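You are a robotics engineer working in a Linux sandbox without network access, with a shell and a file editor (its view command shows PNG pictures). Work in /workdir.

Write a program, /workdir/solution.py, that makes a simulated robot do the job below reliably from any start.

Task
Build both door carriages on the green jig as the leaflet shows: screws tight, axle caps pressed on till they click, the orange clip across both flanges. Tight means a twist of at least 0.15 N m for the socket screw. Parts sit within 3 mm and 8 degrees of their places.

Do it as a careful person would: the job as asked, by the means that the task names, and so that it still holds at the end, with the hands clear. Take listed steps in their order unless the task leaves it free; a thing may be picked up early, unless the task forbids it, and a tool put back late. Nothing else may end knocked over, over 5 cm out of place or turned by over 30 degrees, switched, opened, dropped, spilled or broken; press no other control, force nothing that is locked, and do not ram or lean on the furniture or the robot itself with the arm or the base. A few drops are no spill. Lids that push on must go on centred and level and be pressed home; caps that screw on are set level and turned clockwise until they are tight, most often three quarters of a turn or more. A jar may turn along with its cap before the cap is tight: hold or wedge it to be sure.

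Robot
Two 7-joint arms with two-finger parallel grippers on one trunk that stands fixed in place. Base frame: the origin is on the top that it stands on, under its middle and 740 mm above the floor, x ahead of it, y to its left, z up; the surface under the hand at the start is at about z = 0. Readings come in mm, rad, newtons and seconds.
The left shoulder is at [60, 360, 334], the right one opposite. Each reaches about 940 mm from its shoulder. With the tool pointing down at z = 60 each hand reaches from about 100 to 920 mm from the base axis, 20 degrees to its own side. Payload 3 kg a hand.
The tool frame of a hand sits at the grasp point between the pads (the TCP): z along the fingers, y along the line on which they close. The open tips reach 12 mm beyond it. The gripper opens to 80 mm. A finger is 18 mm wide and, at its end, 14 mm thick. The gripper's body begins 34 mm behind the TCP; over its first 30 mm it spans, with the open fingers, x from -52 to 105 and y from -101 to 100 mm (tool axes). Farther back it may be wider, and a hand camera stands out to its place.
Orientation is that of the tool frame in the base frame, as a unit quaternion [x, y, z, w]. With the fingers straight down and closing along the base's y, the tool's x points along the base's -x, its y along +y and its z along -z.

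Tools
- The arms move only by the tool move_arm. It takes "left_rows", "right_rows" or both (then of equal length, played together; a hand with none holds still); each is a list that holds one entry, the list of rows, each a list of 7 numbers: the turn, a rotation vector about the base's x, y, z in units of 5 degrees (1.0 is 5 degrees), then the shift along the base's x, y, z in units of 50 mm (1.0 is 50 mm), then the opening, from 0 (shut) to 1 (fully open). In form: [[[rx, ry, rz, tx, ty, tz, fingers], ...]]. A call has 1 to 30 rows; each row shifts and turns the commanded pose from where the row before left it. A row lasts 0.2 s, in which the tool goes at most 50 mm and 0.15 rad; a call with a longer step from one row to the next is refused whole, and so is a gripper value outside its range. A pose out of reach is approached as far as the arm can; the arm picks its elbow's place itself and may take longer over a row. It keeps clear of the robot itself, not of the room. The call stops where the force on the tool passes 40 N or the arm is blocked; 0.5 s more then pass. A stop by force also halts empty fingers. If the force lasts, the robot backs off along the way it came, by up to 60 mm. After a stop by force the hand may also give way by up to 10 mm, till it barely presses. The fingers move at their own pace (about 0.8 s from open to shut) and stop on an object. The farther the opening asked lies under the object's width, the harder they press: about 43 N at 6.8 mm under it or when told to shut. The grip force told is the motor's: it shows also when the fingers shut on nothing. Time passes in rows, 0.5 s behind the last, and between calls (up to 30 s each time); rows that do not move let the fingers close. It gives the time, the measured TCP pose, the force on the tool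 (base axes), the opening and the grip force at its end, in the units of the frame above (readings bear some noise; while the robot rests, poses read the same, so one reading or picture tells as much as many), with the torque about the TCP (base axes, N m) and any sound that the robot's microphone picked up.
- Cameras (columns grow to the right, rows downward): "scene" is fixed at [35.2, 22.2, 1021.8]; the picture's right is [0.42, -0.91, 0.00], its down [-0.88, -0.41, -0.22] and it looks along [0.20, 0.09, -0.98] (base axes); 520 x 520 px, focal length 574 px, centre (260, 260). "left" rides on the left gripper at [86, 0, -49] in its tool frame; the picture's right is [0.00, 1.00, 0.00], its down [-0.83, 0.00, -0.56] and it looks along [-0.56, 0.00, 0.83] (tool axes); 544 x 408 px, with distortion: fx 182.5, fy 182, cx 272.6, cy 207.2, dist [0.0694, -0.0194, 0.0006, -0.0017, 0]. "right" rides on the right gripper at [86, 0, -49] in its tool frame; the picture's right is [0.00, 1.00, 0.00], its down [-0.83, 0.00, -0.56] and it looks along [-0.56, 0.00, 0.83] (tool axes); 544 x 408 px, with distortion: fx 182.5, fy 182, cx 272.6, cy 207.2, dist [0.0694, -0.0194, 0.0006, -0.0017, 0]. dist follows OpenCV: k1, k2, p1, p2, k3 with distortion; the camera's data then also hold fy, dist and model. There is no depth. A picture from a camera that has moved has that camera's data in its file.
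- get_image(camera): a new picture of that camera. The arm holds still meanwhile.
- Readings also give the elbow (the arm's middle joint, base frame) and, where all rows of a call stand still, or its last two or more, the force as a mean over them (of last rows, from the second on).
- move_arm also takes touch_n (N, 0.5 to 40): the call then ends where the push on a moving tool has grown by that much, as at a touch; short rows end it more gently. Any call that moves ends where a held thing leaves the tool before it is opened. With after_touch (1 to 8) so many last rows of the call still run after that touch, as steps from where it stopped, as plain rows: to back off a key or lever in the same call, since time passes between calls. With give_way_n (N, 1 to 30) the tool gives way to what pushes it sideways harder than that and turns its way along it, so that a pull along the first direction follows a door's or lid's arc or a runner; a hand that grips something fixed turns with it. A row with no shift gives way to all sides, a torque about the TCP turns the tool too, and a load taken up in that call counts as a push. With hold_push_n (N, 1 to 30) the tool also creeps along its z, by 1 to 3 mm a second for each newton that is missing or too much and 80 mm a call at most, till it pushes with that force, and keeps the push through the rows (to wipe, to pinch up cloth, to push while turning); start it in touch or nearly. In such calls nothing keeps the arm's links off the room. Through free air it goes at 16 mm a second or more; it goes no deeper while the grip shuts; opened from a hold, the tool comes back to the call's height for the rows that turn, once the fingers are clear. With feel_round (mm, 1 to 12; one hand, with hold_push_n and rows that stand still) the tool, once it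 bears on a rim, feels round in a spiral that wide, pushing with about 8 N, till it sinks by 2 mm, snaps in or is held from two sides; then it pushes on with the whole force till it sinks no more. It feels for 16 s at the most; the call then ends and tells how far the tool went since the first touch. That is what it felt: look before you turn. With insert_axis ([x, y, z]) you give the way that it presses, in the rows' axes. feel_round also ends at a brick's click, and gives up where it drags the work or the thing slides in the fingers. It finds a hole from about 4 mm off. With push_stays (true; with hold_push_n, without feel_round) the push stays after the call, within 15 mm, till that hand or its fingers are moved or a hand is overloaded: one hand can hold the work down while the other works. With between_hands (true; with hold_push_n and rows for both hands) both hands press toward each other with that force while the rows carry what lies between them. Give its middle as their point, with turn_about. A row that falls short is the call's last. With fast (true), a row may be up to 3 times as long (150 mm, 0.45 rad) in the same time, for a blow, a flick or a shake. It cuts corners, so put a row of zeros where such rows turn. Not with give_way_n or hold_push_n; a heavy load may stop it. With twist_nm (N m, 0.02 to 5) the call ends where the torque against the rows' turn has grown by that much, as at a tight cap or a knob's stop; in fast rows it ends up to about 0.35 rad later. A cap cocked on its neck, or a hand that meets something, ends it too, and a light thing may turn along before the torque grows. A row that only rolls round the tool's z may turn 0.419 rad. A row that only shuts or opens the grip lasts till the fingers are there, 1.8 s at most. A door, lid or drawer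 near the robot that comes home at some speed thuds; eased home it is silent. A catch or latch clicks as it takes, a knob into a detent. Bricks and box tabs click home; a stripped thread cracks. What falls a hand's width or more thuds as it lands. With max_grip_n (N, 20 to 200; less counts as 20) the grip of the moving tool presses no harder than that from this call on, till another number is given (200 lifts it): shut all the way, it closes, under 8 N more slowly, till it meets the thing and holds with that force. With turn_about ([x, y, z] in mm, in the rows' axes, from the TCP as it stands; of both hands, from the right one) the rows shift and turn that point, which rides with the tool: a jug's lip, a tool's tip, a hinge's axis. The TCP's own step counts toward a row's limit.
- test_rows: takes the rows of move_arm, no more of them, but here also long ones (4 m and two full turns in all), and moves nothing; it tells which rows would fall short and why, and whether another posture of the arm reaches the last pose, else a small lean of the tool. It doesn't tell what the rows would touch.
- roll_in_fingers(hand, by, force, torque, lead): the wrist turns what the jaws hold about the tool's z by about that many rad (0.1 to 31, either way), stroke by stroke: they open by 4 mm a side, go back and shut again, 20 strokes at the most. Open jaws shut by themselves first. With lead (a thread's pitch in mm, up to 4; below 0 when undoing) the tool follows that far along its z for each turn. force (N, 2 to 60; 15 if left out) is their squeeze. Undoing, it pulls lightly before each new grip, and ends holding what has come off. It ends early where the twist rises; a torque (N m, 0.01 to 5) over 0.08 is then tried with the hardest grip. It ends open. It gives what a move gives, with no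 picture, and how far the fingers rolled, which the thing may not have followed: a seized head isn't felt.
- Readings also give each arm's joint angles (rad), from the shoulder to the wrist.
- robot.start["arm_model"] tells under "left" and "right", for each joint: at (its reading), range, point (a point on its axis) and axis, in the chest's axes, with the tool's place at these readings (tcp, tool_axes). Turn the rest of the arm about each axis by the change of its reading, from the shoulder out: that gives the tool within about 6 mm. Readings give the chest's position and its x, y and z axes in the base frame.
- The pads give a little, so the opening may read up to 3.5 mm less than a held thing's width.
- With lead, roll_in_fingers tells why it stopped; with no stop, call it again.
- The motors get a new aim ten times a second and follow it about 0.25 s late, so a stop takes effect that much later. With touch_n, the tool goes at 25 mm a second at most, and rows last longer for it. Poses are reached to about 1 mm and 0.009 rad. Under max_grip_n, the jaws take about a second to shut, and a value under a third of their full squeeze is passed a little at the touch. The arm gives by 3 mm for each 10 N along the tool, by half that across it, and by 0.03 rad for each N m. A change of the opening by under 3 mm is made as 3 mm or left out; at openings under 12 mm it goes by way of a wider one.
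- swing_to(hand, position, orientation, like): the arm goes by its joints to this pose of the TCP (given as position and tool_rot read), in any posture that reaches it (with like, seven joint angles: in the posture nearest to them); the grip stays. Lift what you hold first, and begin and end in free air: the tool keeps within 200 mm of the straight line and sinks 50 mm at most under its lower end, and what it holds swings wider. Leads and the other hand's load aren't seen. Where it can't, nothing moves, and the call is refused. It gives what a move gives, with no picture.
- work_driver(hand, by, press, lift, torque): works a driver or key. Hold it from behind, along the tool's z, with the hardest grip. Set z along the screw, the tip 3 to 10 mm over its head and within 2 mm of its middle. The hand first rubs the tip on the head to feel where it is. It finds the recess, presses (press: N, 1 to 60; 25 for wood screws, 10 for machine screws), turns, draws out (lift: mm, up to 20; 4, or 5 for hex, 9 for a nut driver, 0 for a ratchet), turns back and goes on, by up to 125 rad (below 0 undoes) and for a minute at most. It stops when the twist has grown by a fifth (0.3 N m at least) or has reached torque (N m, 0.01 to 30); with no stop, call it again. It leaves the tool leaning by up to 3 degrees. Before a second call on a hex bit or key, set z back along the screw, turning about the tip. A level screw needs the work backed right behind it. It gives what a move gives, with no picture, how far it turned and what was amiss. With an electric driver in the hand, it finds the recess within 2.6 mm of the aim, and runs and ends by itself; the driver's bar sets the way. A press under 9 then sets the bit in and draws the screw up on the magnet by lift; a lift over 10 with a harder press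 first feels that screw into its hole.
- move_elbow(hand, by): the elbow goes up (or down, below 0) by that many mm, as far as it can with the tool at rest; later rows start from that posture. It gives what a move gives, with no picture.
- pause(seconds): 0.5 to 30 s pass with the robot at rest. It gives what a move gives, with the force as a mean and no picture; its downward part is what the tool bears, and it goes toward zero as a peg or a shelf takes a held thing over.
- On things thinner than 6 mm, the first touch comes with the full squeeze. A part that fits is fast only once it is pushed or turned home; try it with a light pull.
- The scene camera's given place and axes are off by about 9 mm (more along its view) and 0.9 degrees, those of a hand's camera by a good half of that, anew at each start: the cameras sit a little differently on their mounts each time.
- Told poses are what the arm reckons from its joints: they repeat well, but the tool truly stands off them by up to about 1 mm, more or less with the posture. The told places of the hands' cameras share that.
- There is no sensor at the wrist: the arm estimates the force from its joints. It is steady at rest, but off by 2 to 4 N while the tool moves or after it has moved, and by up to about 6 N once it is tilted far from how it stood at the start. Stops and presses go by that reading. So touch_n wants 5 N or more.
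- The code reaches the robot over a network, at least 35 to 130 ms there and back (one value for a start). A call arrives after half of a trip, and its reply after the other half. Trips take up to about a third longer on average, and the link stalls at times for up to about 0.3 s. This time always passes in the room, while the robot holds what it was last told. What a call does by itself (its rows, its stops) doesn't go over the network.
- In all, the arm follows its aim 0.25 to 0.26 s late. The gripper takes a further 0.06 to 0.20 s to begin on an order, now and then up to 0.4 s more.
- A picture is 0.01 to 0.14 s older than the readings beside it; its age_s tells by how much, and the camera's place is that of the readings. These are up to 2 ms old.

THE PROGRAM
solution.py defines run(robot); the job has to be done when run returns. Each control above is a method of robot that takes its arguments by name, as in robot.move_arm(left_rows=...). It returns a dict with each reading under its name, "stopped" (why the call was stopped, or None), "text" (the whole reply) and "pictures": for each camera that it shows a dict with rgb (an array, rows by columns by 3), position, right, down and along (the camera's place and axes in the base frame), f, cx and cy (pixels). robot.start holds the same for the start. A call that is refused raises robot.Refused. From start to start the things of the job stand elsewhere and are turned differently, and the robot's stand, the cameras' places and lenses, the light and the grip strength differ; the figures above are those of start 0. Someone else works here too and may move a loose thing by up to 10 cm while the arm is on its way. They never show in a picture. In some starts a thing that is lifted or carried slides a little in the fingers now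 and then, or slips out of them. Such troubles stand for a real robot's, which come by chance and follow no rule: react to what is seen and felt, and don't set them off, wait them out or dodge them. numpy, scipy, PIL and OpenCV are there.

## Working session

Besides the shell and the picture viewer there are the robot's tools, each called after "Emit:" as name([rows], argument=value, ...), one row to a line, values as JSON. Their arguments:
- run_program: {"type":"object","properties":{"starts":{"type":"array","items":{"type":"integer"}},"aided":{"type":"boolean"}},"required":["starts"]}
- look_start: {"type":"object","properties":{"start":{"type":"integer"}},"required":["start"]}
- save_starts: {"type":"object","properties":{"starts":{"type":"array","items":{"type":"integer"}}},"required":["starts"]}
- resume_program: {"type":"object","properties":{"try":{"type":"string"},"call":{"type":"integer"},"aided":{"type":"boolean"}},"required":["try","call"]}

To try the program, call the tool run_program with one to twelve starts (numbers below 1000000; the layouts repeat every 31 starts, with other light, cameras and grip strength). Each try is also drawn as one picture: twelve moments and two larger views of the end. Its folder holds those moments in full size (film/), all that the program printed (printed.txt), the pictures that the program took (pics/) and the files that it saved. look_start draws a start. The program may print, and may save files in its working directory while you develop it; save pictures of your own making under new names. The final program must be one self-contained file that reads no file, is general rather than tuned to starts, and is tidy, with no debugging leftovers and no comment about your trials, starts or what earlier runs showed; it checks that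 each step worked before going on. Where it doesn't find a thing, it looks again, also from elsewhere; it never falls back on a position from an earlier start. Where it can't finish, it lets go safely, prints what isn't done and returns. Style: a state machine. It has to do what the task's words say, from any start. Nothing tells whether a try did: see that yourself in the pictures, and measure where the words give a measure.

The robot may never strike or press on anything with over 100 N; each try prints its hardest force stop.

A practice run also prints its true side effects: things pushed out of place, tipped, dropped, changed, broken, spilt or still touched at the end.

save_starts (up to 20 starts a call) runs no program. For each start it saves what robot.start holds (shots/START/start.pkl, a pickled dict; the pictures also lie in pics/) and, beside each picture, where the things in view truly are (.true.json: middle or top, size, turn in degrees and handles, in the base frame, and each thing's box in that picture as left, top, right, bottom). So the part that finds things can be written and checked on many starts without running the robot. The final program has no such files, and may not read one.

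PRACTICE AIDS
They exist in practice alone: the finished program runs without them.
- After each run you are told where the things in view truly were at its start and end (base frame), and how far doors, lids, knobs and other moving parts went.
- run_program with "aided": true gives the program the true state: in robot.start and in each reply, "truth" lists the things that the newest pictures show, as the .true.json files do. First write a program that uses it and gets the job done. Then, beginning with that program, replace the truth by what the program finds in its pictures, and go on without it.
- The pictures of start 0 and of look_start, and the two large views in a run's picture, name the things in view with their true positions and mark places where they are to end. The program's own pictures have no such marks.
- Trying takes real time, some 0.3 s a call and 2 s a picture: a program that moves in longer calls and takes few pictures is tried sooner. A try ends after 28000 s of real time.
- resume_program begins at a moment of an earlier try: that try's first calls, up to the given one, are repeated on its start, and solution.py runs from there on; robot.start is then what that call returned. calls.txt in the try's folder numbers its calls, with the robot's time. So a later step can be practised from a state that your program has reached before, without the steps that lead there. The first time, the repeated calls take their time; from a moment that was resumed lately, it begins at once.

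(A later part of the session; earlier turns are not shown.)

```bash
cd /workdir; wc -l src/*.py; cat src/10_head.py src/70_plan.py
```

```text
    97 src/10_head.py
   129 src/20_shapes.py
    36 src/25_things.py
   209 src/30_camera.py
   317 src/40_sight.py
   110 src/50_chain.py
   250 src/55_room.py
   337 src/60_arm.py
   467 src/70_plan.py
   529 src/90_job.py
  2481 total
"""Builds two sliding-door carriages on the green jig with a two-armed robot.

A state machine surveys the table with the hand cameras and then works through the leaflet: brackets,
blocks, screws, wheels, caps, clip.  Each part is looked at, picked, measured in the fingers, fitted by
touch and checked.  Lengths are in mm, forces in N, and poses are 4 x 4 matrices in the base frame.
"""
import itertools
from collections import Counter
from contextlib import contextmanager, suppress
from dataclasses import dataclass
from enum import Enum, auto
from functools import cached_property

import cv2
import numpy as np
from scipy.ndimage import binary_fill_holes, maximum_filter1d
from scipy.optimize import least_squares
from scipy.spatial.transform import Rotation

cv2.setNumThreads(1)

UP = np.array([0.0, 0.0, 1.0])
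LEVEL = np.eye(4)


class Trouble(Exception):
    """A step did not go as planned; the state machine looks again and retries."""


# ---------------------------------------------------------------------------------------------- frames

def frame(x=0.0, y=0.0, z=0.0, yaw=0.0, pitch=0.0, roll=0.0):
    """Pose from a position and angles in degrees about z, then the new y, then the new x."""
    a, b, c = np.radians([yaw, pitch, roll])
    ca, sa, cb, sb, cc, sc = np.cos(a), np.sin(a), np.cos(b), np.sin(b), np.cos(c), np.sin(c)
    return np.array([[ca * cb, ca * sb * sc - sa * cc, ca * sb * cc + sa * sc, x],
                     [sa * cb, sa * sb * sc + ca * cc, sa * sb * cc - ca * sc, y],
                     [-sb, cb * sc, cb * cc, z],
                     [0.0, 0.0, 0.0, 1.0]])


def tool_frame(x, y, z, yaw=0.0, tilt=0.0):
    """Tool pose with the fingers down; the camera looks toward yaw, and a positive tilt raises it."""
    return frame(x, y, z, yaw, 180.0 + tilt)


def rigid(position, rotation):
    pose = np.eye(4)
    pose[:3, :3], pose[:3, 3] = rotation, position
    return pose


def inverse(pose):
    return rigid(-pose[:3, :3].T @ pose[:3, 3], pose[:3, :3].T)


def carry(pose, points):
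    """Points given in the frame (or the stack of frames) pose, in the frame that pose is given in."""
    return np.asarray(points, float) @ np.swapaxes(pose[..., :3, :3], -1, -2) + (
        pose[:3, 3] if pose.ndim == 2 else pose[:, None, :3, 3])


def shifted(pose, by):
    moved = pose.copy()
    moved[..., :3, 3] += by
    return moved


def turn_between(start, goal):
    """Rotation vector, in base axes, that takes the one orientation to the other."""
    return Rotation.from_matrix(goal[..., :3, :3] @ np.swapaxes(start[..., :3, :3], -1, -2)).as_rotvec()


def gap(a, b):
    """Distance in mm and angle in degrees between two poses."""
    return norm(a[:3, 3] - b[:3, 3]), np.degrees(norm(turn_between(a, b)))


def between(start, goal, step, turn):
    """Poses on the straight way to goal, at most step mm and turn rad apart."""
    shift, spin = goal[:3, 3] - start[:3, 3], turn_between(start, goal)
    count = max(1, int(np.ceil(max(norm(shift) / step, norm(spin) / turn))))
    return [rigid(start[:3, 3] + shift * s, Rotation.from_rotvec(spin * s).as_matrix() @ start[:3, :3])
            for s in np.arange(1, count + 1) / count]


def heading(pose):
    return np.degrees(np.arctan2(pose[1, 0], pose[0, 0]))


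def norm(vectors):
    return np.linalg.norm(vectors, axis=-1)


def unit(vectors):
    return vectors / np.maximum(norm(vectors), 1e-9)[..., None]


# -------------------------------------------------------------------------------------------- planning

@dataclass(eq=False)
class Place:
    """Where one part belongs: at its anchors, which are points on the places that carry it."""
    name: str
    kind: Kind
    anchors: list
    entry: float = 0.0                          # how far above its seat the part first meets what carries it
    drop: float = 0.0                           # how far above its seat it is let go
    push: float = 7.0                           # the force with which it is lowered
    part: Thing = None
    turned: float = 0.0                         # degrees by which its screw has been turned
    done: bool = False

    @property
    def seat(self):
        poses = [carrier.pose for carrier, _ in self.anchors]
        points = np.array([carry(pose, point) for pose, (_, point) in zip(poses, self.anchors)])
        along = points[-1] - points[0] if len(points) > 1 else poses[0][:3, 0]
        return frame(*points.mean(0), np.degrees(np.arctan2(along[1], along[0])))

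    @property
    def pose(self):
        return self.part.pose if self.part else self.seat

    @property
    def hover(self):
        """How far above its seat the part is clear of everything on the jig."""
        return 58 - self.seat[2, 3]


def lay_out(jig):
    """All places, in the leaflet's order."""
    base = Place('jig', JIG, [], part=jig)
    sides = {'left': -1, 'right': 1}
    brackets = [Place(f'{side} bracket', BRACKET, [(base, (75 * sign, 1, 18))], 10) for side, sign in sides.items()]
    blocks = [Place(f'block on the {on.name}', BLOCK, [(on, (0, 7, 4))], 6) for on in brackets]
    screws = [Place(f'screw in the {on.name}', SCREW, [(on, (0, -6.5, 4))], 14, 2.2) for on in brackets]
    axles = [(f'{side} axle of the {on.name}', on, 37 * sign) for on in brackets for side, sign in sides.items()]
    wheels = [Place(f'wheel on the {name}', WHEEL, [(on, (x, 15.5, 6))], 19.5, 3.5) for name, on, x in axles]
    caps = [Place(f'cap on the {name}', CAP, [(on, (x, 15.5, 19))], 7) for name, on, x in axles]
    clip = Place('clip', CLIP, [(brackets[0], (43, -31.5, 15)), (brackets[1], (-43, -31.5, 15))], 11, push=13)
    return brackets + blocks + screws + wheels + caps + [clip]


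@dataclass
class Site:
    """A spot for the fingers on a part that lies in its usual way, in the frame of the top under it."""
    pose: np.ndarray                            # the fingers close along its y
    width: float
    cost: float = 0.0
    fits: bool = True                           # whether the part can go to its place in this grip


SITES = {
    BRACKET: [Site(frame(x, -31.5, 12.5 + 2 * (x != 0)), 4, abs(x) / 8, abs(x) < 30) for x in (0, -26, 26, -46, 46)],
    BLOCK: [Site(frame(0, y, 8, 90), 22, abs(y) / 3) for y in (0, -14, 14)]
    + [Site(frame(z=8), 51, 2, False), Site(frame(0, -6, 7, roll=90), 14, 2, False)],
    SCREW: [Site(frame(21.6, 0, 6.2), 13), Site(frame(13, 0, 6.2, 90), 27, 3, False)],
    WHEEL: [Site(frame(0, 0, 6.5, yaw), 34) for yaw in range(0, 180, 15)] + [Site(frame(z=6, roll=90), 12, 2, False)],
    CAP: [Site(frame(0, 0, 6.5, yaw), 16) for yaw in range(0, 180, 15)] + [Site(frame(z=6, roll=90), 12, 2, False)],
    CLIP: [Site(frame(x, 0, 8), 14, abs(x) / 6, abs(x) < 20) for x in (0, -15, 15, -34, 34)]
    + [Site(frame(x, 0, 9, roll=90), 18, 2, False) for x in (0, -34, 34)],
}
LANDINGS = {        # ways to let a stray part go: its axis, that axis's angle from upright, leeway, turns still needed
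    BRACKET: [(2, 0, 30, 0), (2, 90, 20, 1)],
    BLOCK: [(2, 0, 25, 0), (0, 0, 20, 1), (0, 180, 20, 1)],
    SCREW: [(2, 79, 35, 0)],
    WHEEL: [(2, 0, 45, 0), (2, 180, 45, 0)],
    CAP: [(2, 0, 33, 0), (2, 90, 22, 1)],
    CLIP: [(2, 0, 15, 0), (0, 0, 3, 1), (0, 180, 3, 1)],
}


@dataclass
class Manner:
    """A family of grips that is tried at each site."""
    tilts: tuple
    skews: tuple = (0,)                         # degrees by which the closing fingers may turn the part
    lifts: tuple = (0, 2.5)                     # how far above the site the fingers may stay
    shorts: tuple = (0,)                        # how far short of the site they may stay
    spares: tuple = (15, 7)                     # how much wider than the part they open
    swivels: tuple = (0.0,)                     # how far the elbow is swung aside
    rise: float = 55.0                          # how far back from the grip the way in begins
    slack: float = 0.0                          # how much nearer than usual the hand may come to its own arm
    least: float = 0.0                          # the room that has to be left beyond the usual margins


FITTING = Manner((0, 11, -11), lifts=(0,))
FITTING_SCREW = Manner((45, 41, 49), lifts=(0,))
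PLAIN = Manner((0, 11, -11, 22, -22, 34, 45, 53, -45), skews=(0, 22, -22))
CRAMPED = Manner((0, -20, 20, 34, 45, 50, 53, 56), (0, 9, -9, 18, -18, 36, -36), (0, 4.5), (0, 2.5, 5), (8,),
                 (0, 0.5, -0.5), rise=35, slack=13, least=-1.2)
PINCH = np.array([4.0, 8.0])                    # how far the TCP stays behind a site along the fingers, and above it
SHOVE = 55.0                                    # how far a part is pushed to get it into the open
BACK = 110.0                                    # behind this x a part is hard to reach and near the table's edge
STAGE_COST = 12.0                               # cost of laying a part down and taking it again
TURN_COST = 30.0                                # cost of each further turn that a stray part needs
STROKE = 72.0                                   # degrees that the fingers can turn a screw between flange and block


def loosened(width):
    """The opening at which the fingers just let go of a part."""
    return max(width + 6.5, 13.0)


def lowest(tilt):
    """How low over a top the TCP of a tilted tool can be."""
    lean = np.radians(tilt)
    return max(1.2 + TIP * np.cos(lean) + 9 * abs(np.sin(lean)), 15.2 + 1.25 * (tilt - 53))


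def backed_off(poses, by):
    """Tool poses drawn back, half along the fingers and half upward."""
    return shifted(poses, by * unit(UP - poses[..., :3, 2]))


@dataclass
class Grip:
    """One way for one arm to take a part, or else to shove it."""
    arm: Arm
    thing: Thing
    manner: Manner
    local: np.ndarray                           # the tool in the frame of the top under the part
    held: np.ndarray                            # the part in the tool frame, once the fingers have closed
    width: float
    opening: float
    cost: float
    shove: np.ndarray = None                    # the shift by which the shut fingers push the part
    posture: np.ndarray = None                  # at the hover

    @property
    def pose(self):
        return self.thing.ground @ self.local

    @property
    def hover(self):
        return backed_off(self.pose, self.manner.rise)

    @property
    def load(self):
        return Thing(self.thing.kind, self.held)


def cheapest(grips):
    return min(filter(None, grips), key=lambda grip: grip.cost, default=None)


def ways_to_hold(thing, manner):
    """For each grip in that manner the tool pose, the part's pose in it, its width, the room to add, and a cost."""
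    kind, fitting = thing.kind, manner in (FITTING, FITTING_SCREW)
    flips, ideal = ((0,), 45) if manner is FITTING_SCREW else ((0, 180), 0)
    lifts = PLAIN.lifts if thing.pose[2, 3] > 8 else manner.lifts
    for site in SITES[kind]:
        spot = thing.lie @ inverse(kind.rest) @ site.pose
        point, across = spot[:3, 3], spot[:3, 1]
        yaw, slope = np.degrees([np.arctan2(-across[0], across[1]), np.arcsin(across[2].clip(-1, 1))])
        if abs(slope) > 27 or fitting and not site.fits:
            continue
        turnable = kind.period or abs(thing.lie[2, 2]) < 0.8
        most = (19 if kind is SCREW and not site.fits else 90) if turnable else 1
        for skew in [skew for skew in manner.skews if abs(skew) < most]:
            turned = frame(*point, yaw + skew) @ inverse(frame(*point, yaw, roll=slope)) @ thing.lie
            for flip, tilt, lift, short in itertools.product(flips, manner.tilts, lifts, manner.shorts):
                if short > 3 and abs(tilt) > 25 and kind is not WHEEL:
                    continue
                back = PINCH[0] * np.sin(np.radians(tilt)) + np.copysign(short, tilt)
                height = max(point[2] + PINCH[1], lowest(tilt)) + lift
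                local = frame(*point[:2], height, yaw + flip + skew) @ tool_frame(back, 0, 0, 0, tilt)
                cost = site.cost + abs(tilt - ideal) / 5 + (abs(skew) + abs(slope)) / 3 + 1.5 * (lift + short)
                yield local, inverse(local) @ turned, site.width, abs(skew) / 2, cost


TILTS = np.array([tool_frame(0, 0, 0, 0, tilt) for tilt in range(-60, 57, 2)])


def landing(load):
    """How best to lay a stray part down: a cost, the turns still needed then, and its pose over the table."""
    poses = TILTS @ load.pose
    low = carry(poses, load.kind.skin)[..., 2].min(1)
    hand = np.minimum(carry(TILTS, FINGER)[..., 2].min(1), (carry(TILTS, PALM[:, :3])[..., 2] - PALM[:, 3] - 3).min(1))
    fall = np.maximum(low - hand + 0.7, 0)
    options = [(3 * TURN_COST + 20 * np.abs(TILTS[:, 2, 0]), 3)]
    for axis, angle, leeway, turns in LANDINGS[load.kind]:
        off = np.abs(np.degrees(np.arccos(poses[:, 2, axis].clip(-1, 1))) - angle) / leeway
        options.append((np.where(off < 1, turns * TURN_COST + 18 * off ** 2, np.inf), turns))
    costs, turns = min(((costs + fall + np.maximum(fall - 5, 0) ** 2, turns) for costs, turns in options),
                       key=lambda option: option[0].min())
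    best = np.argmin(costs)
    return costs[best], turns, shifted(poses[best], (fall - low)[best] * UP)


class Planner:
    """Chooses grips, poses over the jig, free spots and viewpoints that the arms can reach without touching."""

    def __init__(self, room):
        self.room = room
        self.spoilt = []                        # tool poses from which a try came to nothing

    @contextmanager
    def trying(self, pose):
        """If what is done from this tool pose ends in trouble, others are preferred from then on."""
        try:
            yield
        except Trouble as trouble:
            if not isinstance(trouble, Dropped):
                self.spoilt.append(pose)
            raise

    def effort(self, arm, postures, poses):
        """A cost for going to each posture: for the way, for a long reach, and for having failed there."""
        start = arm.joints if arm is self.room.working else arm.parking
        cost = 0.5 * norm((postures - start) * [1, 1, 1, 1, 1, 1, 0.5]) + 1.5 * (arm is not self.room.working)
        cost += np.maximum(norm((poses[:, :3, 3] - arm.chain.shoulder)[:, :2]) - 650, 0) / 60
        for pose in self.spoilt:
            cost += 12 * ((norm(poses[:, :3, 3] - pose[:3, 3]) < 25) & (norm(turn_between(poses, pose)) < 0.3))
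        return cost

    def free(self, arm, poses, opening, load=None, skip=(), seeds=None, swivel=0.0, slack=0.0):
        """Postures for the tool poses, and the room around each; far below 0 where one is out of reach."""
        postures, fine = arm.chain.solve(poses, seeds, swivel)
        room = np.full(len(poses), -FAR)
        if fine.any():
            room[fine] = self.room.clearance(arm, postures[fine], opening, load, skip, slack)
< truncated lines 336-344 >
...nd = list(ways_to_hold(thing, manner)), []
        for arm, spare, swivel in itertools.product(self.room.arms, manner.spares, manner.swivels):
            grips = [Grip(arm, thing, manner, local, held, width, max(width + spare + more, 13),
                          cost + 2.5 * (spare < 10) + 4 * abs(swivel)) for local, held, width, more, cost in ways]
            for size in {(grip.width, grip.opening) for grip in grips}:
                found += self.sift([grip for grip in grips if (grip.width, grip.opening) == size], skip, swivel)
        if thing.astray is not None:
            for grip in found:
                grip.cost += landing(grip.load)[0]
        elif len(manner.skews) > 1:
            for other in self.neighbours(thing, 0.4 * thing.kind.radius, skip):
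                least = min(other.distance(thing.skin).min(), 1) - 0.5
                found = [grip for grip in found if other.distance(carry(grip.pose, grip.load.skin)).min() > least]
        return sorted(found, key=lambda grip: grip.cost)

    def sift(self, grips, skip=(), swivel=0.0):
        """Those of some grips, all of one arm and one size, that have room."""
        arm, thing, opening, manner = grips[0].arm, grips[0].thing, grips[0].opening, grips[0].manner
        slack = manner.slack
        poses = thing.ground @ np.array([grip.local for grip in grips])
        low, room = self.free(arm, poses, opening, None, skip, None, swivel, slack)
        good = np.flatnonzero(room >= manner.least)
        if not len(good):
            return []
        hovers = backed_off(poses[good], manner.rise)
        high, above = self.free(arm, hovers, opening, None, skip, low[good], swivel, slack)
        on_the_way = self.room.clearance(arm, 0.7 * low[good] + 0.3 * high, opening, None, skip, slack)
        others = [self.room.clearance(arm, low[good], width, None, [thing, *skip], slack)
                  for width in (grips[0].width, opening)]
        costs = self.effort(arm, high, hovers) + 0.6 * np.maximum(7 - np.min(others, 0), 0)
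        for index, posture, cost in zip(good, high, costs):
            grips[index].posture, grips[index].cost = posture, grips[index].cost + cost
        return [grips[index] for index in good[np.min([above - 2, on_the_way, *others], 0) >= manner.least]]

    def ways_to_shove(self, thing):
        """For each shove that leaves a part more in the open the tool pose over the ground, a cost, and the shift."""
        others, ground, skin = self.neighbours(thing, 150), thing.ground, thing.skin
        faces = [heading(other.pose) + turn for other in self.neighbours(thing, 15) if other.kind.period
                 for turn in range(0, 360, 90)]
        fingers = np.vstack([FINGER, FINGER * [1, -1, 1]])
        for angle in [*range(0, 360, 15), *faces]:
            way = frame(yaw=angle)[:3, 0]
            rooms = [min((other.distance(skin + way * step).min() for other in others), default=FAR)
                     for step in np.linspace(0, SHOVE, 7)]
            if min(rooms) < min(rooms[0] - 1, 3) or rooms[-1] < min(rooms[0] + 8, FAR):
                continue
            gain = min(rooms[-1], 50) / 4 - max(BACK - (thing.middle + SHOVE * way)[0], 0) / 5
            slants = [0] + [slant for face in faces if 2 < abs(slant := (face - angle + 180) % 360 - 180) < 25]
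            for slant, yaw, tilt, lift in itertools.product(slants, range(0, 360, 90), CRAMPED.tilts, CRAMPED.lifts):
                pose = tool_frame(0, 0, ground[2, 3] + lowest(tilt) + lift, angle + slant + yaw, tilt)
                tips, front = carry(pose, fingers), frame(yaw=angle + slant)[:3, 0]
                tips, edge = (tips[tips[:, 2] < top] for top in (skin[:, 2].max() + 3, ground[2, 3] + lift + 5))
                start = (thing.middle - edge.mean(0)) * [1, 1, 0]
                start += ((skin @ front).min() - ((tips + start) @ front).max() - 3) * front
                wedging = max(pose[:3, 2] @ way, 0)             # tips that point ahead may ride up on the part
                cost = 22 + (abs(tilt) + abs(slant)) / 5 + 1.5 * lift + 30 * wedging - gain
                for aside in (0, 4, -4, 7.5, -7.5):
                    local = inverse(ground) @ shifted(pose, start + aside * np.cross(UP, front))
                    yield local, cost + abs(aside), (SHOVE + 3) * way

    def shoves(self, thing):
        """The ways to push a part into the open with the shut fingers that touch nothing else."""
        ways, found = list(self.ways_to_shove(thing)), []
        for arm in self.room.arms if ways else []:
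            grips = [Grip(arm, thing, CRAMPED, local, LEVEL, 0, 0, cost, shove) for local, cost, shove in ways]
            for grip in sorted(self.sift(grips), key=lambda grip: grip.cost)[:150]:
                poses = np.array([shifted(grip.pose, grip.shove * share) for share in (0.25, 0.5, 0.75, 1)])
                poses = np.array([*poses, backed_off(poses[-1], 20)])
                room = self.free(arm, poses, 0, None, [thing], [grip.posture] * len(poses), slack=CRAMPED.slack)[1]
                if room.min() >= CRAMPED.least:
                    found.append(grip)
        return found

    def last_resort(self, thing):
        """The best cramped grip or shove that the robot can reach, or None."""
        grips = sorted(self.grips(thing, CRAMPED) + self.shoves(thing), key=lambda grip: grip.cost)
        fallback = None
        for grip in grips[:150]:
            reach = grip.arm.reach(grip.hover, grip.pose)
            if reach == 2 or fallback and grip.cost > fallback.cost + 4:
                return grip if reach == 2 else fallback
            fallback = fallback or (grip if reach else None)
        return fallback

    def seating(self, arm, load, width, place, least=0.0):
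        """The best pose for the tool with the part on its seat: cost, turn of the part, and posture above it."""
        turns = np.arange(0, 360, load.kind.period or 15)
        if not load.kind.period:
            turns = turns - heading(inverse(load.pose) @ frame(yaw=90)) + 90
        poses = np.array([place.seat @ frame(yaw=turn) @ inverse(load.pose) for turn in turns])
        low, room = self.free(arm, shifted(poses, (place.drop + 3.5 * (load.kind is SCREW)) * UP), loosened(width))
        hovers = shifted(poses, place.hover * UP)
        high, above = self.free(arm, hovers, width, load, seeds=low)
        across = np.abs(poses[:, :3, 1] @ place.seat[:3, 1])
        askew = {WHEEL: 1 - across, CAP: 1 - across, SCREW: across}.get(load.kind, 0)
        costs = 0.4 * self.effort(arm, high, hovers) + 3 * askew
        costs += 0.2 * np.maximum(10 - above, 0) - 3 * np.minimum(room, 0)
        costs[np.minimum(room, above) < least] = np.inf
        best = np.argmin(costs)
        return costs[best], turns[best], high[best]

    def direct(self, thing, place):
        """The best grip in which the part can go straight to its place, or None."""
        if thing.astray is not None:
            return None
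        best, seatings = None, {}
        for grip in self.grips(thing, FITTING_SCREW if thing.kind is SCREW else FITTING):
            if best and grip.cost > best.cost:
                break
            load = grip.load
            key = grip.arm, np.round(load.pose[:3, 0 if load.kind.period else 2:], 1).tobytes()
            if key not in seatings:
                seatings[key] = self.seating(grip.arm, load, grip.width, place)[0]
            grip.cost += seatings[key]
            if grip.cost < (best.cost if best else np.inf):
                best = grip
        return best

    def fetch(self, parts, place):
        """The best grip on one of the parts, and whether that part can go straight to the place in it."""
        best = cheapest(self.direct(part, place) for part in parts)
        if best and best.cost < STAGE_COST:
            return best, True
        plain = cheapest(grip for part in parts for grip in self.grips(part, PLAIN))
        if best and (not plain or best.cost < plain.cost + STAGE_COST):
            return best, True
        for way_out in self.clear_way, self.last_resort, self.thin_out:
            plain = plain or cheapest(map(way_out, parts))
        return plain, False

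    def will_be_stranded(self, thing, places):
        """Whether the parts that go on before it would leave no room to take this one."""
        room, now = self.room, (self.room.fitted, self.room.loose)
        before = places[:max(k for k, place in enumerate(places) if place.kind is thing.kind)]
        room.fitted = [Thing(place.kind, place.pose) for place in before]
        used = {place.kind for place in before}
        room.loose = [other for other in room.loose if other is thing or other.kind not in used]
        stranded = not self.grips(thing, FITTING) and not self.grips(thing, PLAIN)
        room.fitted, room.loose = now
        return stranded

    def wrench(self, screw):
        """Arm, tool pose and posture above it, for turning the screw with the finger tips."""
        options = []
        for arm, flip in itertools.product(self.room.arms, (90, -90)):
            pose = tool_frame(*screw[:2, 3], screw[2, 3] + 30.5, heading(screw) + flip)
            poses = np.array([pose @ frame(z=-up, yaw=turn) for up in (35, 0) for turn in (0, -STROKE / 2, STROKE / 2)])
            postures, fine = arm.chain.solve(poses)
            postures, fine = arm.chain.solve(poses, postures[[0] * len(poses)])
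            if fine.all():
                tight = np.maximum(6 - self.room.clearance(arm, postures[:3], 19), 0).max()
                options.append((self.effort(arm, postures[:1], poses[:1])[0] + tight, arm, pose, postures[0]))
        if not options:
            raise Trouble('the screw is out of reach')
        return min(options, key=lambda option: option[0])[1:]

    def thumb(self, top):
        """Arm, tool pose and posture above it, for pressing on a level top with the tips of the shut fingers."""
        poses = np.array([tool_frame(*top[:2, 3], top[2, 3] + TIP, heading(top) + yaw) for yaw in range(0, 360, 45)])
        options = []
        for arm in self.room.arms:
            postures, room = self.free(arm, shifted(poses, 35 * UP), 13)
            room = np.minimum(room, self.free(arm, shifted(poses, 2 * UP), 0, seeds=postures)[1])
            costs = self.effort(arm, postures, poses)
            options += [(costs[index], arm, poses[index], postures[index]) for index in np.flatnonzero(room >= 0)]
        if not options:
            raise Trouble('the cap is out of reach')
        return min(options, key=lambda option: option[0])[1:]

    def clear_way(self, thing):
        """A grip on a loose part without which the fingers could get at the thing, or None."""
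        return next((grip for other in self.neighbours(thing, 45) if other in self.room.loose
                     and self.grips(thing, PLAIN, [other]) for grip in self.grips(other, PLAIN)), None)

    def thin_out(self, thing):
        """A grip on the nearest of the loose parts around the thing that can be taken, or None."""
        others = sorted(self.neighbours(thing, 55), key=lambda other: other.distance(thing.skin).min())
        return next((grip for other in others if other in self.room.loose for grip in self.grips(other, PLAIN)), None)

    def open_spots(self, arm, kind):
        """Some spots of bare table, the handiest first."""
        here, jig = arm.pose[:3, 3], self.room.jig.middle
        spots = np.array([(x, y, 6) for x in range(130, 540, 20) for y in jig[1] + np.arange(-340, 341, 20)])
        spots = spots[np.abs(spots[:, 1]) < 430]
        room = np.min([thing.distance(spots) for thing in self.room.obstacles], 0) - kind.radius
        costs = norm(spots - here) / 200 + norm(spots - jig) / 150 + np.maximum(55 - room, 0) / 10
        costs[room < 12] = np.inf
        while np.isfinite(costs.min()):
            spot = spots[np.argmin(costs)]
            costs[norm(spots - spot) < 50] = np.inf
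            yield spot

    def lay_down(self, grip, place):
        """Tool pose, posture above it, and the part as it will lie, for laying it where it is well taken again."""
        arm, kind, load, fallback = grip.arm, grip.thing.kind, grip.arm.load, None
        _, turns, lie = (0, 0, kind.rest) if grip.thing.astray is None else landing(load)
        lie = shifted(lie, -carry(lie, kind.middle) * [1, 1, 0])
        lie = shifted(lie, max(0.5 - carry(lie @ inverse(load.pose), FINGER)[:, 2].min(), 0) * UP)
        for spot in itertools.islice(self.open_spots(arm, kind), 14):
            poses = np.array([frame(*spot[:2], 0, yaw) @ lie @ inverse(load.pose) for yaw in range(0, 360, 30)])
            low, below = self.free(arm, shifted(poses, 3 * UP), loosened(grip.width) + 6, load)
            high, above = self.free(arm, backed_off(poses, 25), grip.width, load, seeds=low)
            efforts = self.effort(arm, high, poses) + 0.4 * np.maximum(8 - below, 0)
            for index in [index for index in np.argsort(efforts) if min(below[index], above[index]) >= 0.5][:4]:
                lying = settled(Thing(kind, poses[index] @ load.pose), right=not turns)
                fallback = fallback or (poses[index], high[index], lying)
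                again = self.grips(lying, PLAIN)[:1] if turns else filter(None, [self.direct(lying, place)])
                if any(grip.cost < max(9, turns * TURN_COST) for grip in again):
                    return poses[index], high[index], lying
        if fallback is None:
            raise Trouble(f'no free spot for the {kind.name}')
        return fallback

    def vantage(self, point, distance, unlike):
        """Arm, tool pose and posture for a clear look at a point, from other sides than the views unlike; or None."""
        turns = np.array([tool_frame(0, 0, 0, yaw, tilt) for yaw in range(0, 360, 30) for tilt in (15, 0, 32, -15)])
        sights = turns[:, :3, :3] @ unit(np.array([-0.45, 0, 0.89]))
        solid = self.room.fixtures + self.room.body + [arm.foot for arm in self.room.arms]
        best = np.inf, None
        for farther, arm in itertools.product((0, 50, 110), self.room.arms):
            if best[0] < farther / 8:
                break
            eyes = point - (distance + farther) * sights
            poses = shifted(turns, eyes - turns[:, :3, :3] @ EYE)
            postures, room = self.free(arm, poses, arm.opening, arm.load)
            costs = self.effort(arm, postures, poses) + 0.3 * np.maximum(15 - room, 0) + 4 * sights[:, 2] + 4
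            for index in np.flatnonzero(room > 3):
                hidden = any(thing.hides(point[None] + 5 * UP, eyes[index])[0] for thing in solid)
                alike = sum(max(0.7 - norm(unit(view.eye - point) + sights[index]), 0) for view in unlike)
                cost = costs[index] + farther / 8 + 12 * hidden + 30 * alike
                if cost < best[0]:
                    best = cost, (arm, poses[index], postures[index])
        return best[1]
```

```bash
cd /workdir; sed -n 1,520p src/90_job.py
```

```text
# --------------------------------------------------------------------------------------- state machine

TOUR = [                        # x, y, z, yaw and tilt of the right tool for the survey; the left one mirrors them
    (270, -560, 190, -45, 25), (380, -590, 200, -20, 0), (420, -380, 200, 0, 0), (330, -290, 190, 15, 25),
    (400, -200, 140, -50, 5), (400, -80, 200, 0, 0), (360, -60, 135, 170, 0), (330, -110, 130, 85, 0),
    (160, -100, 190, 65, 25), (290, 50, 180, 110, 20)]
SETTLED = np.array([1.5, 1.5, 0.01, 1e-4, 1e-4, 0.015])    # play of a thing whose place is known well
GRIPPED = np.array([1.0, 0.3, 0.01, 1e-4, 1e-4, 0.01])     # play of a part on the table between shut fingers
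STEADY = np.array([0.2, 0.2, 0.2, 0.002, 0.002, 0.003])    # play of a carried part
SLID = np.array([0.2, 0.2, 5.0, 0.002, 0.002, 0.003])      # the same if it has slid down in the fingers
TWIST = 0.2                     # N m that a tight screw has to stand
THREAD = 4.0                    # how far a screw sinks until it is tight
RUN_DOWN = 1.2 * 360 * THREAD / 1.25            # degrees of strokes that use up the thread, allowing for slip
MOST_SETBACKS = 20              # for one place; a detour counts as a part of one
MISHAPS = (Trouble, ArithmeticError, LookupError, ValueError, cv2.error)


class State(Enum):
    SURVEY = auto()             # calibrate the cameras and find everything
    CHOOSE = auto()             # decide which part to take next, and how
    SEARCH = auto()             # look for a part that is missing
    INSPECT = auto()            # find out how a part lies that has turned up
    SHOVE = auto()              # push a part out of a corner
    APPROACH = auto()           # go above the part and look at it closely
    PICK = auto()               # take it
    STAGE = auto()              # lay it down where it can be taken in a better grip
    CARRY = auto()              # bring it above its place
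    FIT = auto()                # lower it by touch and let go
    PRESS = auto()              # push a cap home that was let go before it clicked
    CHECK = auto()              # see that it sits in its place
    TIGHTEN = auto()            # turn a screw till it is tight
    REVIEW = auto()             # look over the finished work
    RECOVER = auto()            # get clear after trouble
    FINISH = auto()             # take the hands away and report
    END = auto()


def is_near(thing, seated):
    """Whether a located part is where a seated one would be, for all that its turn about its own axis may not show."""
    turn = gap(thing.pose, seated.pose)[1] if thing.kind.period else np.degrees(np.arccos(min(thing.pose[2, 2], 1)))
    return norm(thing.middle - seated.middle) < 3 and min(turn, abs(turn - thing.kind.period)) < 8


class Job:
    """Each state has a method of its name, which gives the next state or raises Trouble."""

    def __init__(self, robot):
        self.link, self.room = Link(robot), Room()
        self.arms = [Arm(self.link, self.room, side) for side in ('right', 'left')]
        self.planner = Planner(self.room)
        self.places, self.place = [], None
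        self.grip, self.direct, self.turn = None, False, 0.0
        self.views = {arm: [] for arm in self.arms}
        self.vetted = set()                     # loose parts that are known to stay within reach
        self.setbacks, self.trouble = Counter(), None
        self.sweeps = 0
        self.clicks = 0                         # heard before the present part was taken

    def step(self, state):
        try:
            return getattr(self, state.name.lower())()
        except MISHAPS as trouble:
            self.trouble = trouble
            if self.grip and type(trouble) is not Blocked:
                self.grip.thing.checked = False
            self.setbacks[self.place] += 1
            return State.FINISH if self.setbacks[self.place] > MOST_SETBACKS else State.RECOVER

    def use(self, arm):
        for self.arm in sorted(self.arms, key=lambda other: other is arm):
            if self.arm is not arm:
                self.arm.park()
        self.room.working = arm

    def survey(self):
        for self.arm in self.arms:
            x, _, z = self.arm.pose[:3, 3]
            if x > 435:
                self.arm.line(shifted(self.arm.pose, [430 - x, 0, max(310 - z, 0)]), 40)
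        stray = 25 * self.setbacks[None]
        for arm in self.arms:
            self.use(arm)
            self.views[arm] = []
            for x, y, z, yaw, tilt in TOUR:
                try:
                    arm.travel(tool_frame(x, y * arm.sign, z + stray / 2, yaw * arm.sign + stray, tilt), opening=80)
                except Blocked:
                    continue
                self.views[arm].append(arm.look())
            if len(self.views[arm]) < 5:
                raise Trouble(f'the {arm.side} camera could not be shown around')
            arm.camera.calibrate(self.views[arm])
        views = [view for arm in self.arms for view in self.views.pop(arm)]
        if not self.room.learn_fixtures(views) and (self.room.jig is None or not self.setbacks[None]):
            raise Trouble('the jig, the leaflet or the key was not found')
        while views:
            self.room.observe(views.pop(0))
        for thing in self.room.loose:
            thing.checked = True
        self.places = lay_out(self.room.jig)
        return State.CHOOSE

    def missing(self):
        """Kinds of which fewer parts are known than are still needed."""
        needed = Counter(place.kind for place in self.places if not place.part)
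        return needed - Counter(thing.kind for thing in self.room.loose)

    def choose(self):
        self.place, self.grip = next((place for place in self.places if not place.done), None), None
        if self.place is None:
            return State.REVIEW
        self.setbacks[self.place] += 0.03
        if self.setbacks[self.place] > MOST_SETBACKS:
            raise Trouble(f'too many tries for the {self.place.name}')
        if self.place.part:
            return State.TIGHTEN
        if not all(thing.checked for thing in self.room.loose):
            return State.INSPECT
        parts = [thing for thing in self.room.loose if thing.kind is self.place.kind]
        if not self.missing():
            self.room.traces, self.sweeps = [], 0
        elif self.room.traces or not parts or not self.sweeps:
            return State.SEARCH
        for thing in [thing for thing in self.room.loose if thing not in self.vetted]:
            on_jig = thing.middle[2] > 15 and self.room.jig.distance(thing.skin).min() < 25
            if on_jig or thing.astray is not None or self.planner.will_be_stranded(thing, self.places):
                self.grip, self.direct = self.planner.fetch([thing], self.place_for(thing.kind))
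                self.direct &= thing.kind is self.place.kind
                if self.grip:
                    break
            self.vetted.add(thing)
        else:
            self.grip, self.direct = self.planner.fetch(parts, self.place)
        if self.grip is None:
            for thing in parts:
                thing.checked = False
            raise Trouble(f'no way to take a {self.place.kind.name}')
        return State.APPROACH if self.grip.shove is None else State.SHOVE

    def place_for(self, kind):
        places = [place for place in self.places if place.kind is kind]
        return next((place for place in places if not place.part), places[-1])

    def search(self):
        room = self.room
        if not room.traces:
            self.sweeps += 1
            if self.sweeps > 3:
                self.trouble = Trouble(f'no {self.place.kind.name} was found')
                return State.FINISH
            shift, room.mirages = (0, 45, -45)[self.sweeps - 1], []
            room.traces = [np.array([x + shift, y, 0.0]) for y in range(-660, 661, 165) for x in (90, 280, 470)]
        spot = min(room.traces, key=lambda trace: norm(trace - self.arm.pose[:3, 3]))
        room.traces = [trace for trace in room.traces if norm(trace - spot) > 30]
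        if view := self.look_at(spot, 240):
            room.observe(view)
            for kind in self.missing():
                room.find_clue(view, kind)
        return State.CHOOSE

    def look_at(self, point, distance, unlike=()):
        """A picture of a point by the arm that gets there best; None if neither does."""
        for _ in range(3):
            vantage = self.planner.vantage(point, distance, unlike)
            if vantage is None:
                break
            arm, pose, posture = vantage
            self.use(arm)
            try:
                with self.planner.trying(pose):
                    arm.travel(pose, posture, opening=80)
                return arm.look()
            except Bumped:
                raise
            except Blocked:
                continue
        return None

    def inspect(self):
        room, views = self.room, []
        clue = next(thing for thing in room.loose if not thing.checked)
        while len(views) < 3 and (view := self.look_at(clue.middle, 130 + 0.6 * clue.kind.radius, views)):
            views.append(view)
        room.loose.remove(clue)
        part = self.identify(clue, views)
        for place in self.places:
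            seat = Thing(place.kind, place.seat)
            if place.kind is clue.kind is self.place.kind and not place.part and norm(clue.middle - seat.middle) < 30:
                sightings = [found for view in views if (found := self.seated(seat, view))]
                if len(sightings) > 1 or part and is_near(part, seat):
                    self.place = place
                    return State.PRESS if self.unclicked else self.accept(sightings[0] if sightings else part)
        if part:
            room.loose.append(part)
        else:
            room.mirages.append(clue)
            room.traces.append(clue.middle * [1, 1, 0])
        return State.CHOOSE

    def identify(self, clue, views):
        """The part that the views show at a clue, or None."""
        room, kind = self.room, clue.kind
        if len(views) > 1:
            seen = locate(kind, [room.sight(view, kind) for view in views], clue.middle, room.things)
            if seen.sound and not room.is_taken(seen.thing):
                return settled(seen.thing)
        sightings = [room.refit(clue, view, ON_TOP, rough=(6, 3)) for view in views]
        borne_out = [seen for seen in sightings if seen.sound and seen.support > 0.45]
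        if np.isfinite(clue.doubt) and 2 * len(borne_out) >= len(views) and not room.is_taken(clue):
            clue.checked = True
            return clue
        return None

    def hover(self, opening):
        """Goes to where the way in to the part begins, if the robot can go on from there."""
        arm, grip = self.arm, self.grip
        if arm.reach(grip.hover, grip.pose):
            arm.travel(grip.hover, grip.posture, opening)
            if arm.reach(backed_off(grip.pose, 24), grip.pose) == 2:
                return
        raise Blocked(f'the {arm.side} arm cannot get at the {grip.thing.kind.name}')

    def shove(self):
        grip, start = self.grip, self.grip.pose
        self.use(grip.arm)
        with self.planner.trying(grip.hover):
            self.hover(0)
            self.arm.feel(start, 9)
            if gap(self.arm.pose, start)[0] > 2.5:
                raise Trouble(f'the fingers met something beside the {grip.thing.kind.name}')
            self.arm.feel(shifted(start, grip.shove), 9)
        self.setbacks[self.place] += 1
        grip.thing.pose = shifted(grip.thing.pose, 0.8 * (self.arm.pose - start)[:3, 3])
        grip.thing.checked = False
        self.arm.line(shifted(self.arm.pose, -4 * unit(grip.shove)))
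        self.arm.withdraw(40)
        return State.CHOOSE

    def approach(self):
        grip, thing, planned = self.grip, self.grip.thing, self.grip.pose
        self.use(grip.arm)
        with self.planner.trying(grip.hover):
            self.hover(grip.opening)
            view = self.arm.look()
            shown = thing in self.room.observe(view)
            seen = self.room.refit(thing, view, ON_TOP, rough=(6, 3) if thing.astray is None else ())
            fits = seen.outline > 0.45 and seen.support > 0.3 if thing.astray is None else seen.support > 0.15
            if thing not in self.room.loose or not (shown or fits):
                raise Trouble(f'the {thing.kind.name} is not where it was')
        thing.pose = seen.thing.pose
        distance, angle = gap(planned, grip.pose)
        if distance > 3 or angle > 6:
            self.setbacks[self.place] += 0.5
            self.vetted.discard(thing)
            return State.CHOOSE
        return State.PICK

    def pick(self):
        arm, grip, goal, kind = self.arm, self.grip, self.grip.pose, self.grip.thing.kind
        with self.planner.trying(grip.hover):
            arm.settle(backed_off(goal, 24))
            arm.feel(goal, 9)
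            if gap(arm.pose, goal)[0] > 2.5:
                raise Trouble(f'the fingers met something on their way to the {kind.name}')
            arm.grip(0)
            if not max(grip.width - 4, 1.5) < arm.opening < grip.width + (1.5 if self.direct else 5):
                raise Trouble(f'the fingers did not close on the {kind.name}')
        across = arm.pose[:3, 1]
        lying = shifted(goal @ grip.held, across * (across @ (arm.pose - goal)[:3, 3]))
        self.room.loose.remove(grip.thing)
        level = np.c_[np.cross(across, UP), across, UP]
        seen = self.room.refit(Thing(kind, lying), arm.look(), GRIPPED, axes=level)
        if seen.support < 0.12 and seen.fill < 0.3:
            self.room.traces.append(grip.thing.middle)
            self.planner.spoilt.append(grip.hover)
            raise Trouble(f'what the fingers closed on is no {kind.name}')
        arm.load = Thing(kind, inverse(arm.pose) @ (seen.thing.pose if seen.support > 0.3 else lying))
        self.clicks = self.link.clicks
        arm.withdraw(22)
        return State.CARRY if self.direct else State.STAGE

    def measure_load(self, view):
        """Updates how the part sits in the fingers."""
        held = Thing(self.arm.load.kind, view.tool @ self.arm.load.pose)
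        steady, slid = self.room.refit(held, view, STEADY), self.room.refit(held, view, SLID, rough=(10, 6, 3))
        if slid.support > max(steady.support + 0.08, 0.25) and gap(slid.thing.pose, held.pose)[0] > 1.3:
            self.arm.load.pose = inverse(view.tool) @ slid.thing.pose

    def stage(self):
        arm, grip = self.arm, self.grip
        self.setbacks[self.place] += 0.5
        self.measure_load(arm.look())
        pose, posture, lying = self.planner.lay_down(grip, self.place_for(arm.load.kind))
        with self.planner.trying(pose):
            arm.travel(backed_off(pose, 25), posture)
        arm.line(backed_off(pose, 12))
        arm.feel(pose, 6, step=2)
        lying.doubt, lying.checked = 3, grip.thing.checked and grip.thing.astray is None
        self.room.loose.append(lying)
        arm.grip(loosened(grip.width) + 6)
        arm.withdraw(40)
        return State.CHOOSE

    def over_seat(self, height):
        """The tool pose that holds the part so far above its seat."""
        return shifted(self.place.seat @ frame(yaw=self.turn) @ inverse(self.arm.load.pose), height * UP)

    def above_seat(self):
        """How far the part still is above its seat."""
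        return (self.arm.pose - self.over_seat(0))[2, 3]

    def line_up(self):
        """Measures the part and what is to carry it in one picture, and sets the one right over the other."""
        view = self.arm.look()
        self.measure_load(view)
        for carrier in {carrier for carrier, _ in self.place.anchors}:
            seen = self.room.refit(carrier.part, view, SETTLED)
            if seen.support > 0.3:
                carrier.part.pose = seen.thing.pose
        self.arm.settle(self.over_seat(self.place.entry + 4), 12)

    def carry(self):
        arm = self.arm
        cost, self.turn, posture = self.planner.seating(arm, arm.load, self.grip.width, self.place, -2)
        if not np.isfinite(cost):
            return State.STAGE
        with self.planner.trying(self.over_seat(self.place.hover)):
            arm.travel(self.over_seat(self.place.hover), posture)
        self.line_up()
        return State.FIT

    def fit(self):
        arm, place = self.arm, self.place
        try:
            self.line_up()
            if place.kind is CAP:
                self.snap_on()
            else:
                self.set_down()
            arm.grip(loosened(self.grip.width))
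        except Dropped:
            arm.grip(loosened(self.grip.width))
        arm.withdraw(40, 10)
        return State.CHECK

    def lower(self, height, force, step):
        self.arm.feel(shifted(self.arm.pose, (height - self.above_seat()) * UP), force, step)

    @property
    def unclicked(self):
        """Whether the part at hand is a cap that has yet to click."""
        return self.place.kind is CAP and self.link.clicks == self.clicks

    def set_down(self):
        place = self.place
        for _ in range(2):
            self.lower(place.drop - 1, place.push, 2)
            if self.above_seat() > place.drop + 3:
                self.measure_load(self.arm.look())
            if self.above_seat() < place.drop + 3:
                break
            self.arm.feel_round(4, 8)
        if self.above_seat() > place.drop + 3:
            raise Trouble(f'the {place.name} did not go down')
        if place.kind is CLIP:
            self.centre_clip()
            self.lower(-4, place.push, 1)

    def centre_clip(self):
        """Slides the clip to its place along the flanges, where nothing guides it."""
        arm, along = self.arm, self.place.seat[:3, 0]
        off = along @ (self.over_seat(0) - arm.pose)[:3, 3]
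        if abs(off) > 1.2:
            arm.line(shifted(arm.pose, 4 * UP))
            arm.feel(shifted(arm.pose, off * along), 20, 2)

    def snap_on(self):
        self.lower(0, self.place.push, 2)
        if self.unclicked:
            self.arm.feel_round(4, 25)
        if self.unclicked and self.above_seat() < 3:
            self.lower(-7, 28, 1)
        if self.unclicked:
            raise Trouble(f'the {self.place.name} did not click')

    def press(self):
        arm, pose, posture = self.planner.thumb(self.place.seat @ frame(z=11.7))
        self.use(arm)
        arm.travel(shifted(pose, 35 * UP), posture, opening=13)
        arm.grip(0)
        arm.settle(shifted(pose, 12 * UP))
        arm.feel(shifted(pose, -8 * UP), 30, 1.5)
        arm.withdraw(40)
        arm.grip(40)
        if self.unclicked:
            self.room.traces.append(self.place.seat[:3, 3])
            raise Trouble(f'the {self.place.name} did not click')
        return State.CHECK

    def seated(self, thing, view):
        """The thing as the view shows it if it sits at that pose, else None."""
        play, rough = (ON_TOP, (16, 8, 4)) if thing.kind is CLIP else (SETTLED, ())      # a clip can slide far
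        seen = self.room.refit(thing, view, play, rough)
        there = seen.support > 0.26 and seen.fill > 0.12 and gap(seen.thing.pose, thing.pose)[0] < 3.3
        return seen.thing if there else None

    def confirm(self, thing):
        """Like seated, by a look from where the hand is and, if need be, by one from another side."""
        view = self.arm.look()
        found = self.seated(thing, view)
        if not found and (view := self.look_at(thing.middle, 130, [view])):
            found = self.seated(thing, view)
        return found

    def check(self):
        place = self.place
        if self.unclicked and self.confirm(Thing(CAP, shifted(place.seat, 2 * UP))):
            return State.PRESS
        part = None if self.unclicked else self.confirm(Thing(place.kind, place.seat))
        if not part:
            self.room.traces.append(place.seat[:3, 3])
            raise Trouble(f'the {place.name} does not sit in its place')
        return self.accept(part)

    def accept(self, part):
        self.place.part, self.place.done = part, part.kind is not SCREW
        self.room.fitted.append(part)
        return State.CHOOSE

    def tighten(self):
        place = self.place
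        arm, pose, posture = self.planner.wrench(place.seat)
        self.use(arm)
        with self.planner.trying(shifted(pose, 35 * UP)):
            arm.travel(shifted(pose, 35 * UP), posture, opening=19)
            if not place.turned:
                seen = self.room.refit(place.part, arm.look(), SETTLED)
                place.part.pose = seen.thing.pose if seen.support > 0.3 else place.seat
            pose[:2, 3] = place.part.pose[:2, 3]
            self.wind(pose @ frame(yaw=-STROKE / 2))
            arm.line(shifted(arm.pose, 35 * UP), rests=1)
            if not self.has_sunk(place.part):
                raise Trouble(f'the {place.name} jams')
        place.part.pose, place.done = shifted(place.part.pose, -THREAD * UP), True
        return State.CHOOSE

    def wind(self, start):
        """Runs the screw down with all the twist that the fingers have, and then proves it tight three times."""
        arm, place, proofs = self.arm, self.place, 0
        arm.settle(shifted(start, 14 * UP))
        arm.feel(start, 9)
        for _ in range(40):
            if gap(arm.pose, start)[0] > 2.5:
                raise Trouble('the fingers did not get down around the screw')
            arm.grip(0)
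            if not 9 < arm.opening < 14:
                raise Trouble('the fingers did not close on the screw')
            proving = place.turned > RUN_DOWN
            proofs += arm.roll(STROKE, twist_nm=TWIST if proving else 1.0) and proving
            arm.grip(19)
            if proofs == 3:
                return
            turned = np.degrees(turn_between(start, arm.pose) @ start[:3, 2])
            place.turned += turned
            arm.roll(-turned)
            if gap(arm.pose, start)[0] > 1:
                arm.line(start)
        raise Trouble(f'the {place.name} did not get tight')

    def has_sunk(self, screw):
        """Whether a look shows the screw drawn down by its thread rather than standing on it."""
        view = self.arm.look()
        standing, sunk = (self.room.refit(Thing(SCREW, shifted(screw.pose, -depth * UP)), view, STEADY)
                          for depth in (0, THREAD))
        return sunk.support > standing.support

    def review(self):
        doubtful, views = self.places, {carriage: [] for carriage in self.places[:2]}
        for carriage in self.places[:2] * 2:
            if doubtful and (view := self.look_at(carriage.part.middle, 150, views[carriage])):
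                views[carriage].append(view)
                doubtful = [place for place in doubtful if not self.seated(place.part, view)]
        if not doubtful:
            return State.FINISH
        for place in doubtful:
            place.done = False
        self.trouble = Trouble('not seen in place at the end')
        if any(place.kind not in (CAP, CLIP) for place in doubtful):
            return State.FINISH
        for place in doubtful:
            self.room.fitted.remove(place.part)
            self.room.traces.append(place.part.middle)
            place.part = None
        raise self.trouble

    def recover(self):
        arm = self.arm
        over_seat = self.direct and self.grip and norm((arm.pose - self.place.seat)[:2, 3]) < 45
        if not arm.load and arm.order == 0:
            arm.grip(max(arm.opening + 7, 20))
        if arm.pose[2, 3] < 90:
            with suppress(Blocked):
                arm.withdraw(50)
        if not self.places:
            return State.SURVEY
        if isinstance(self.trouble, Dropped) and over_seat:
            return State.CHECK
        return State.STAGE if arm.load else State.CHOOSE

    def finish(self):
        undone = [place.name for place in self.places if not place.done] if self.places else ['everything']
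        print(f'Not done: {", ".join(undone)} ({self.trouble}).' if undone else 'Both carriages are built.')
        for _ in range(3):
            with suppress(*MISHAPS):
                if self.recover() is State.STAGE:
                    self.stage()
                break
        for arm in sorted(self.arms, key=lambda arm: arm is not self.arm):
```

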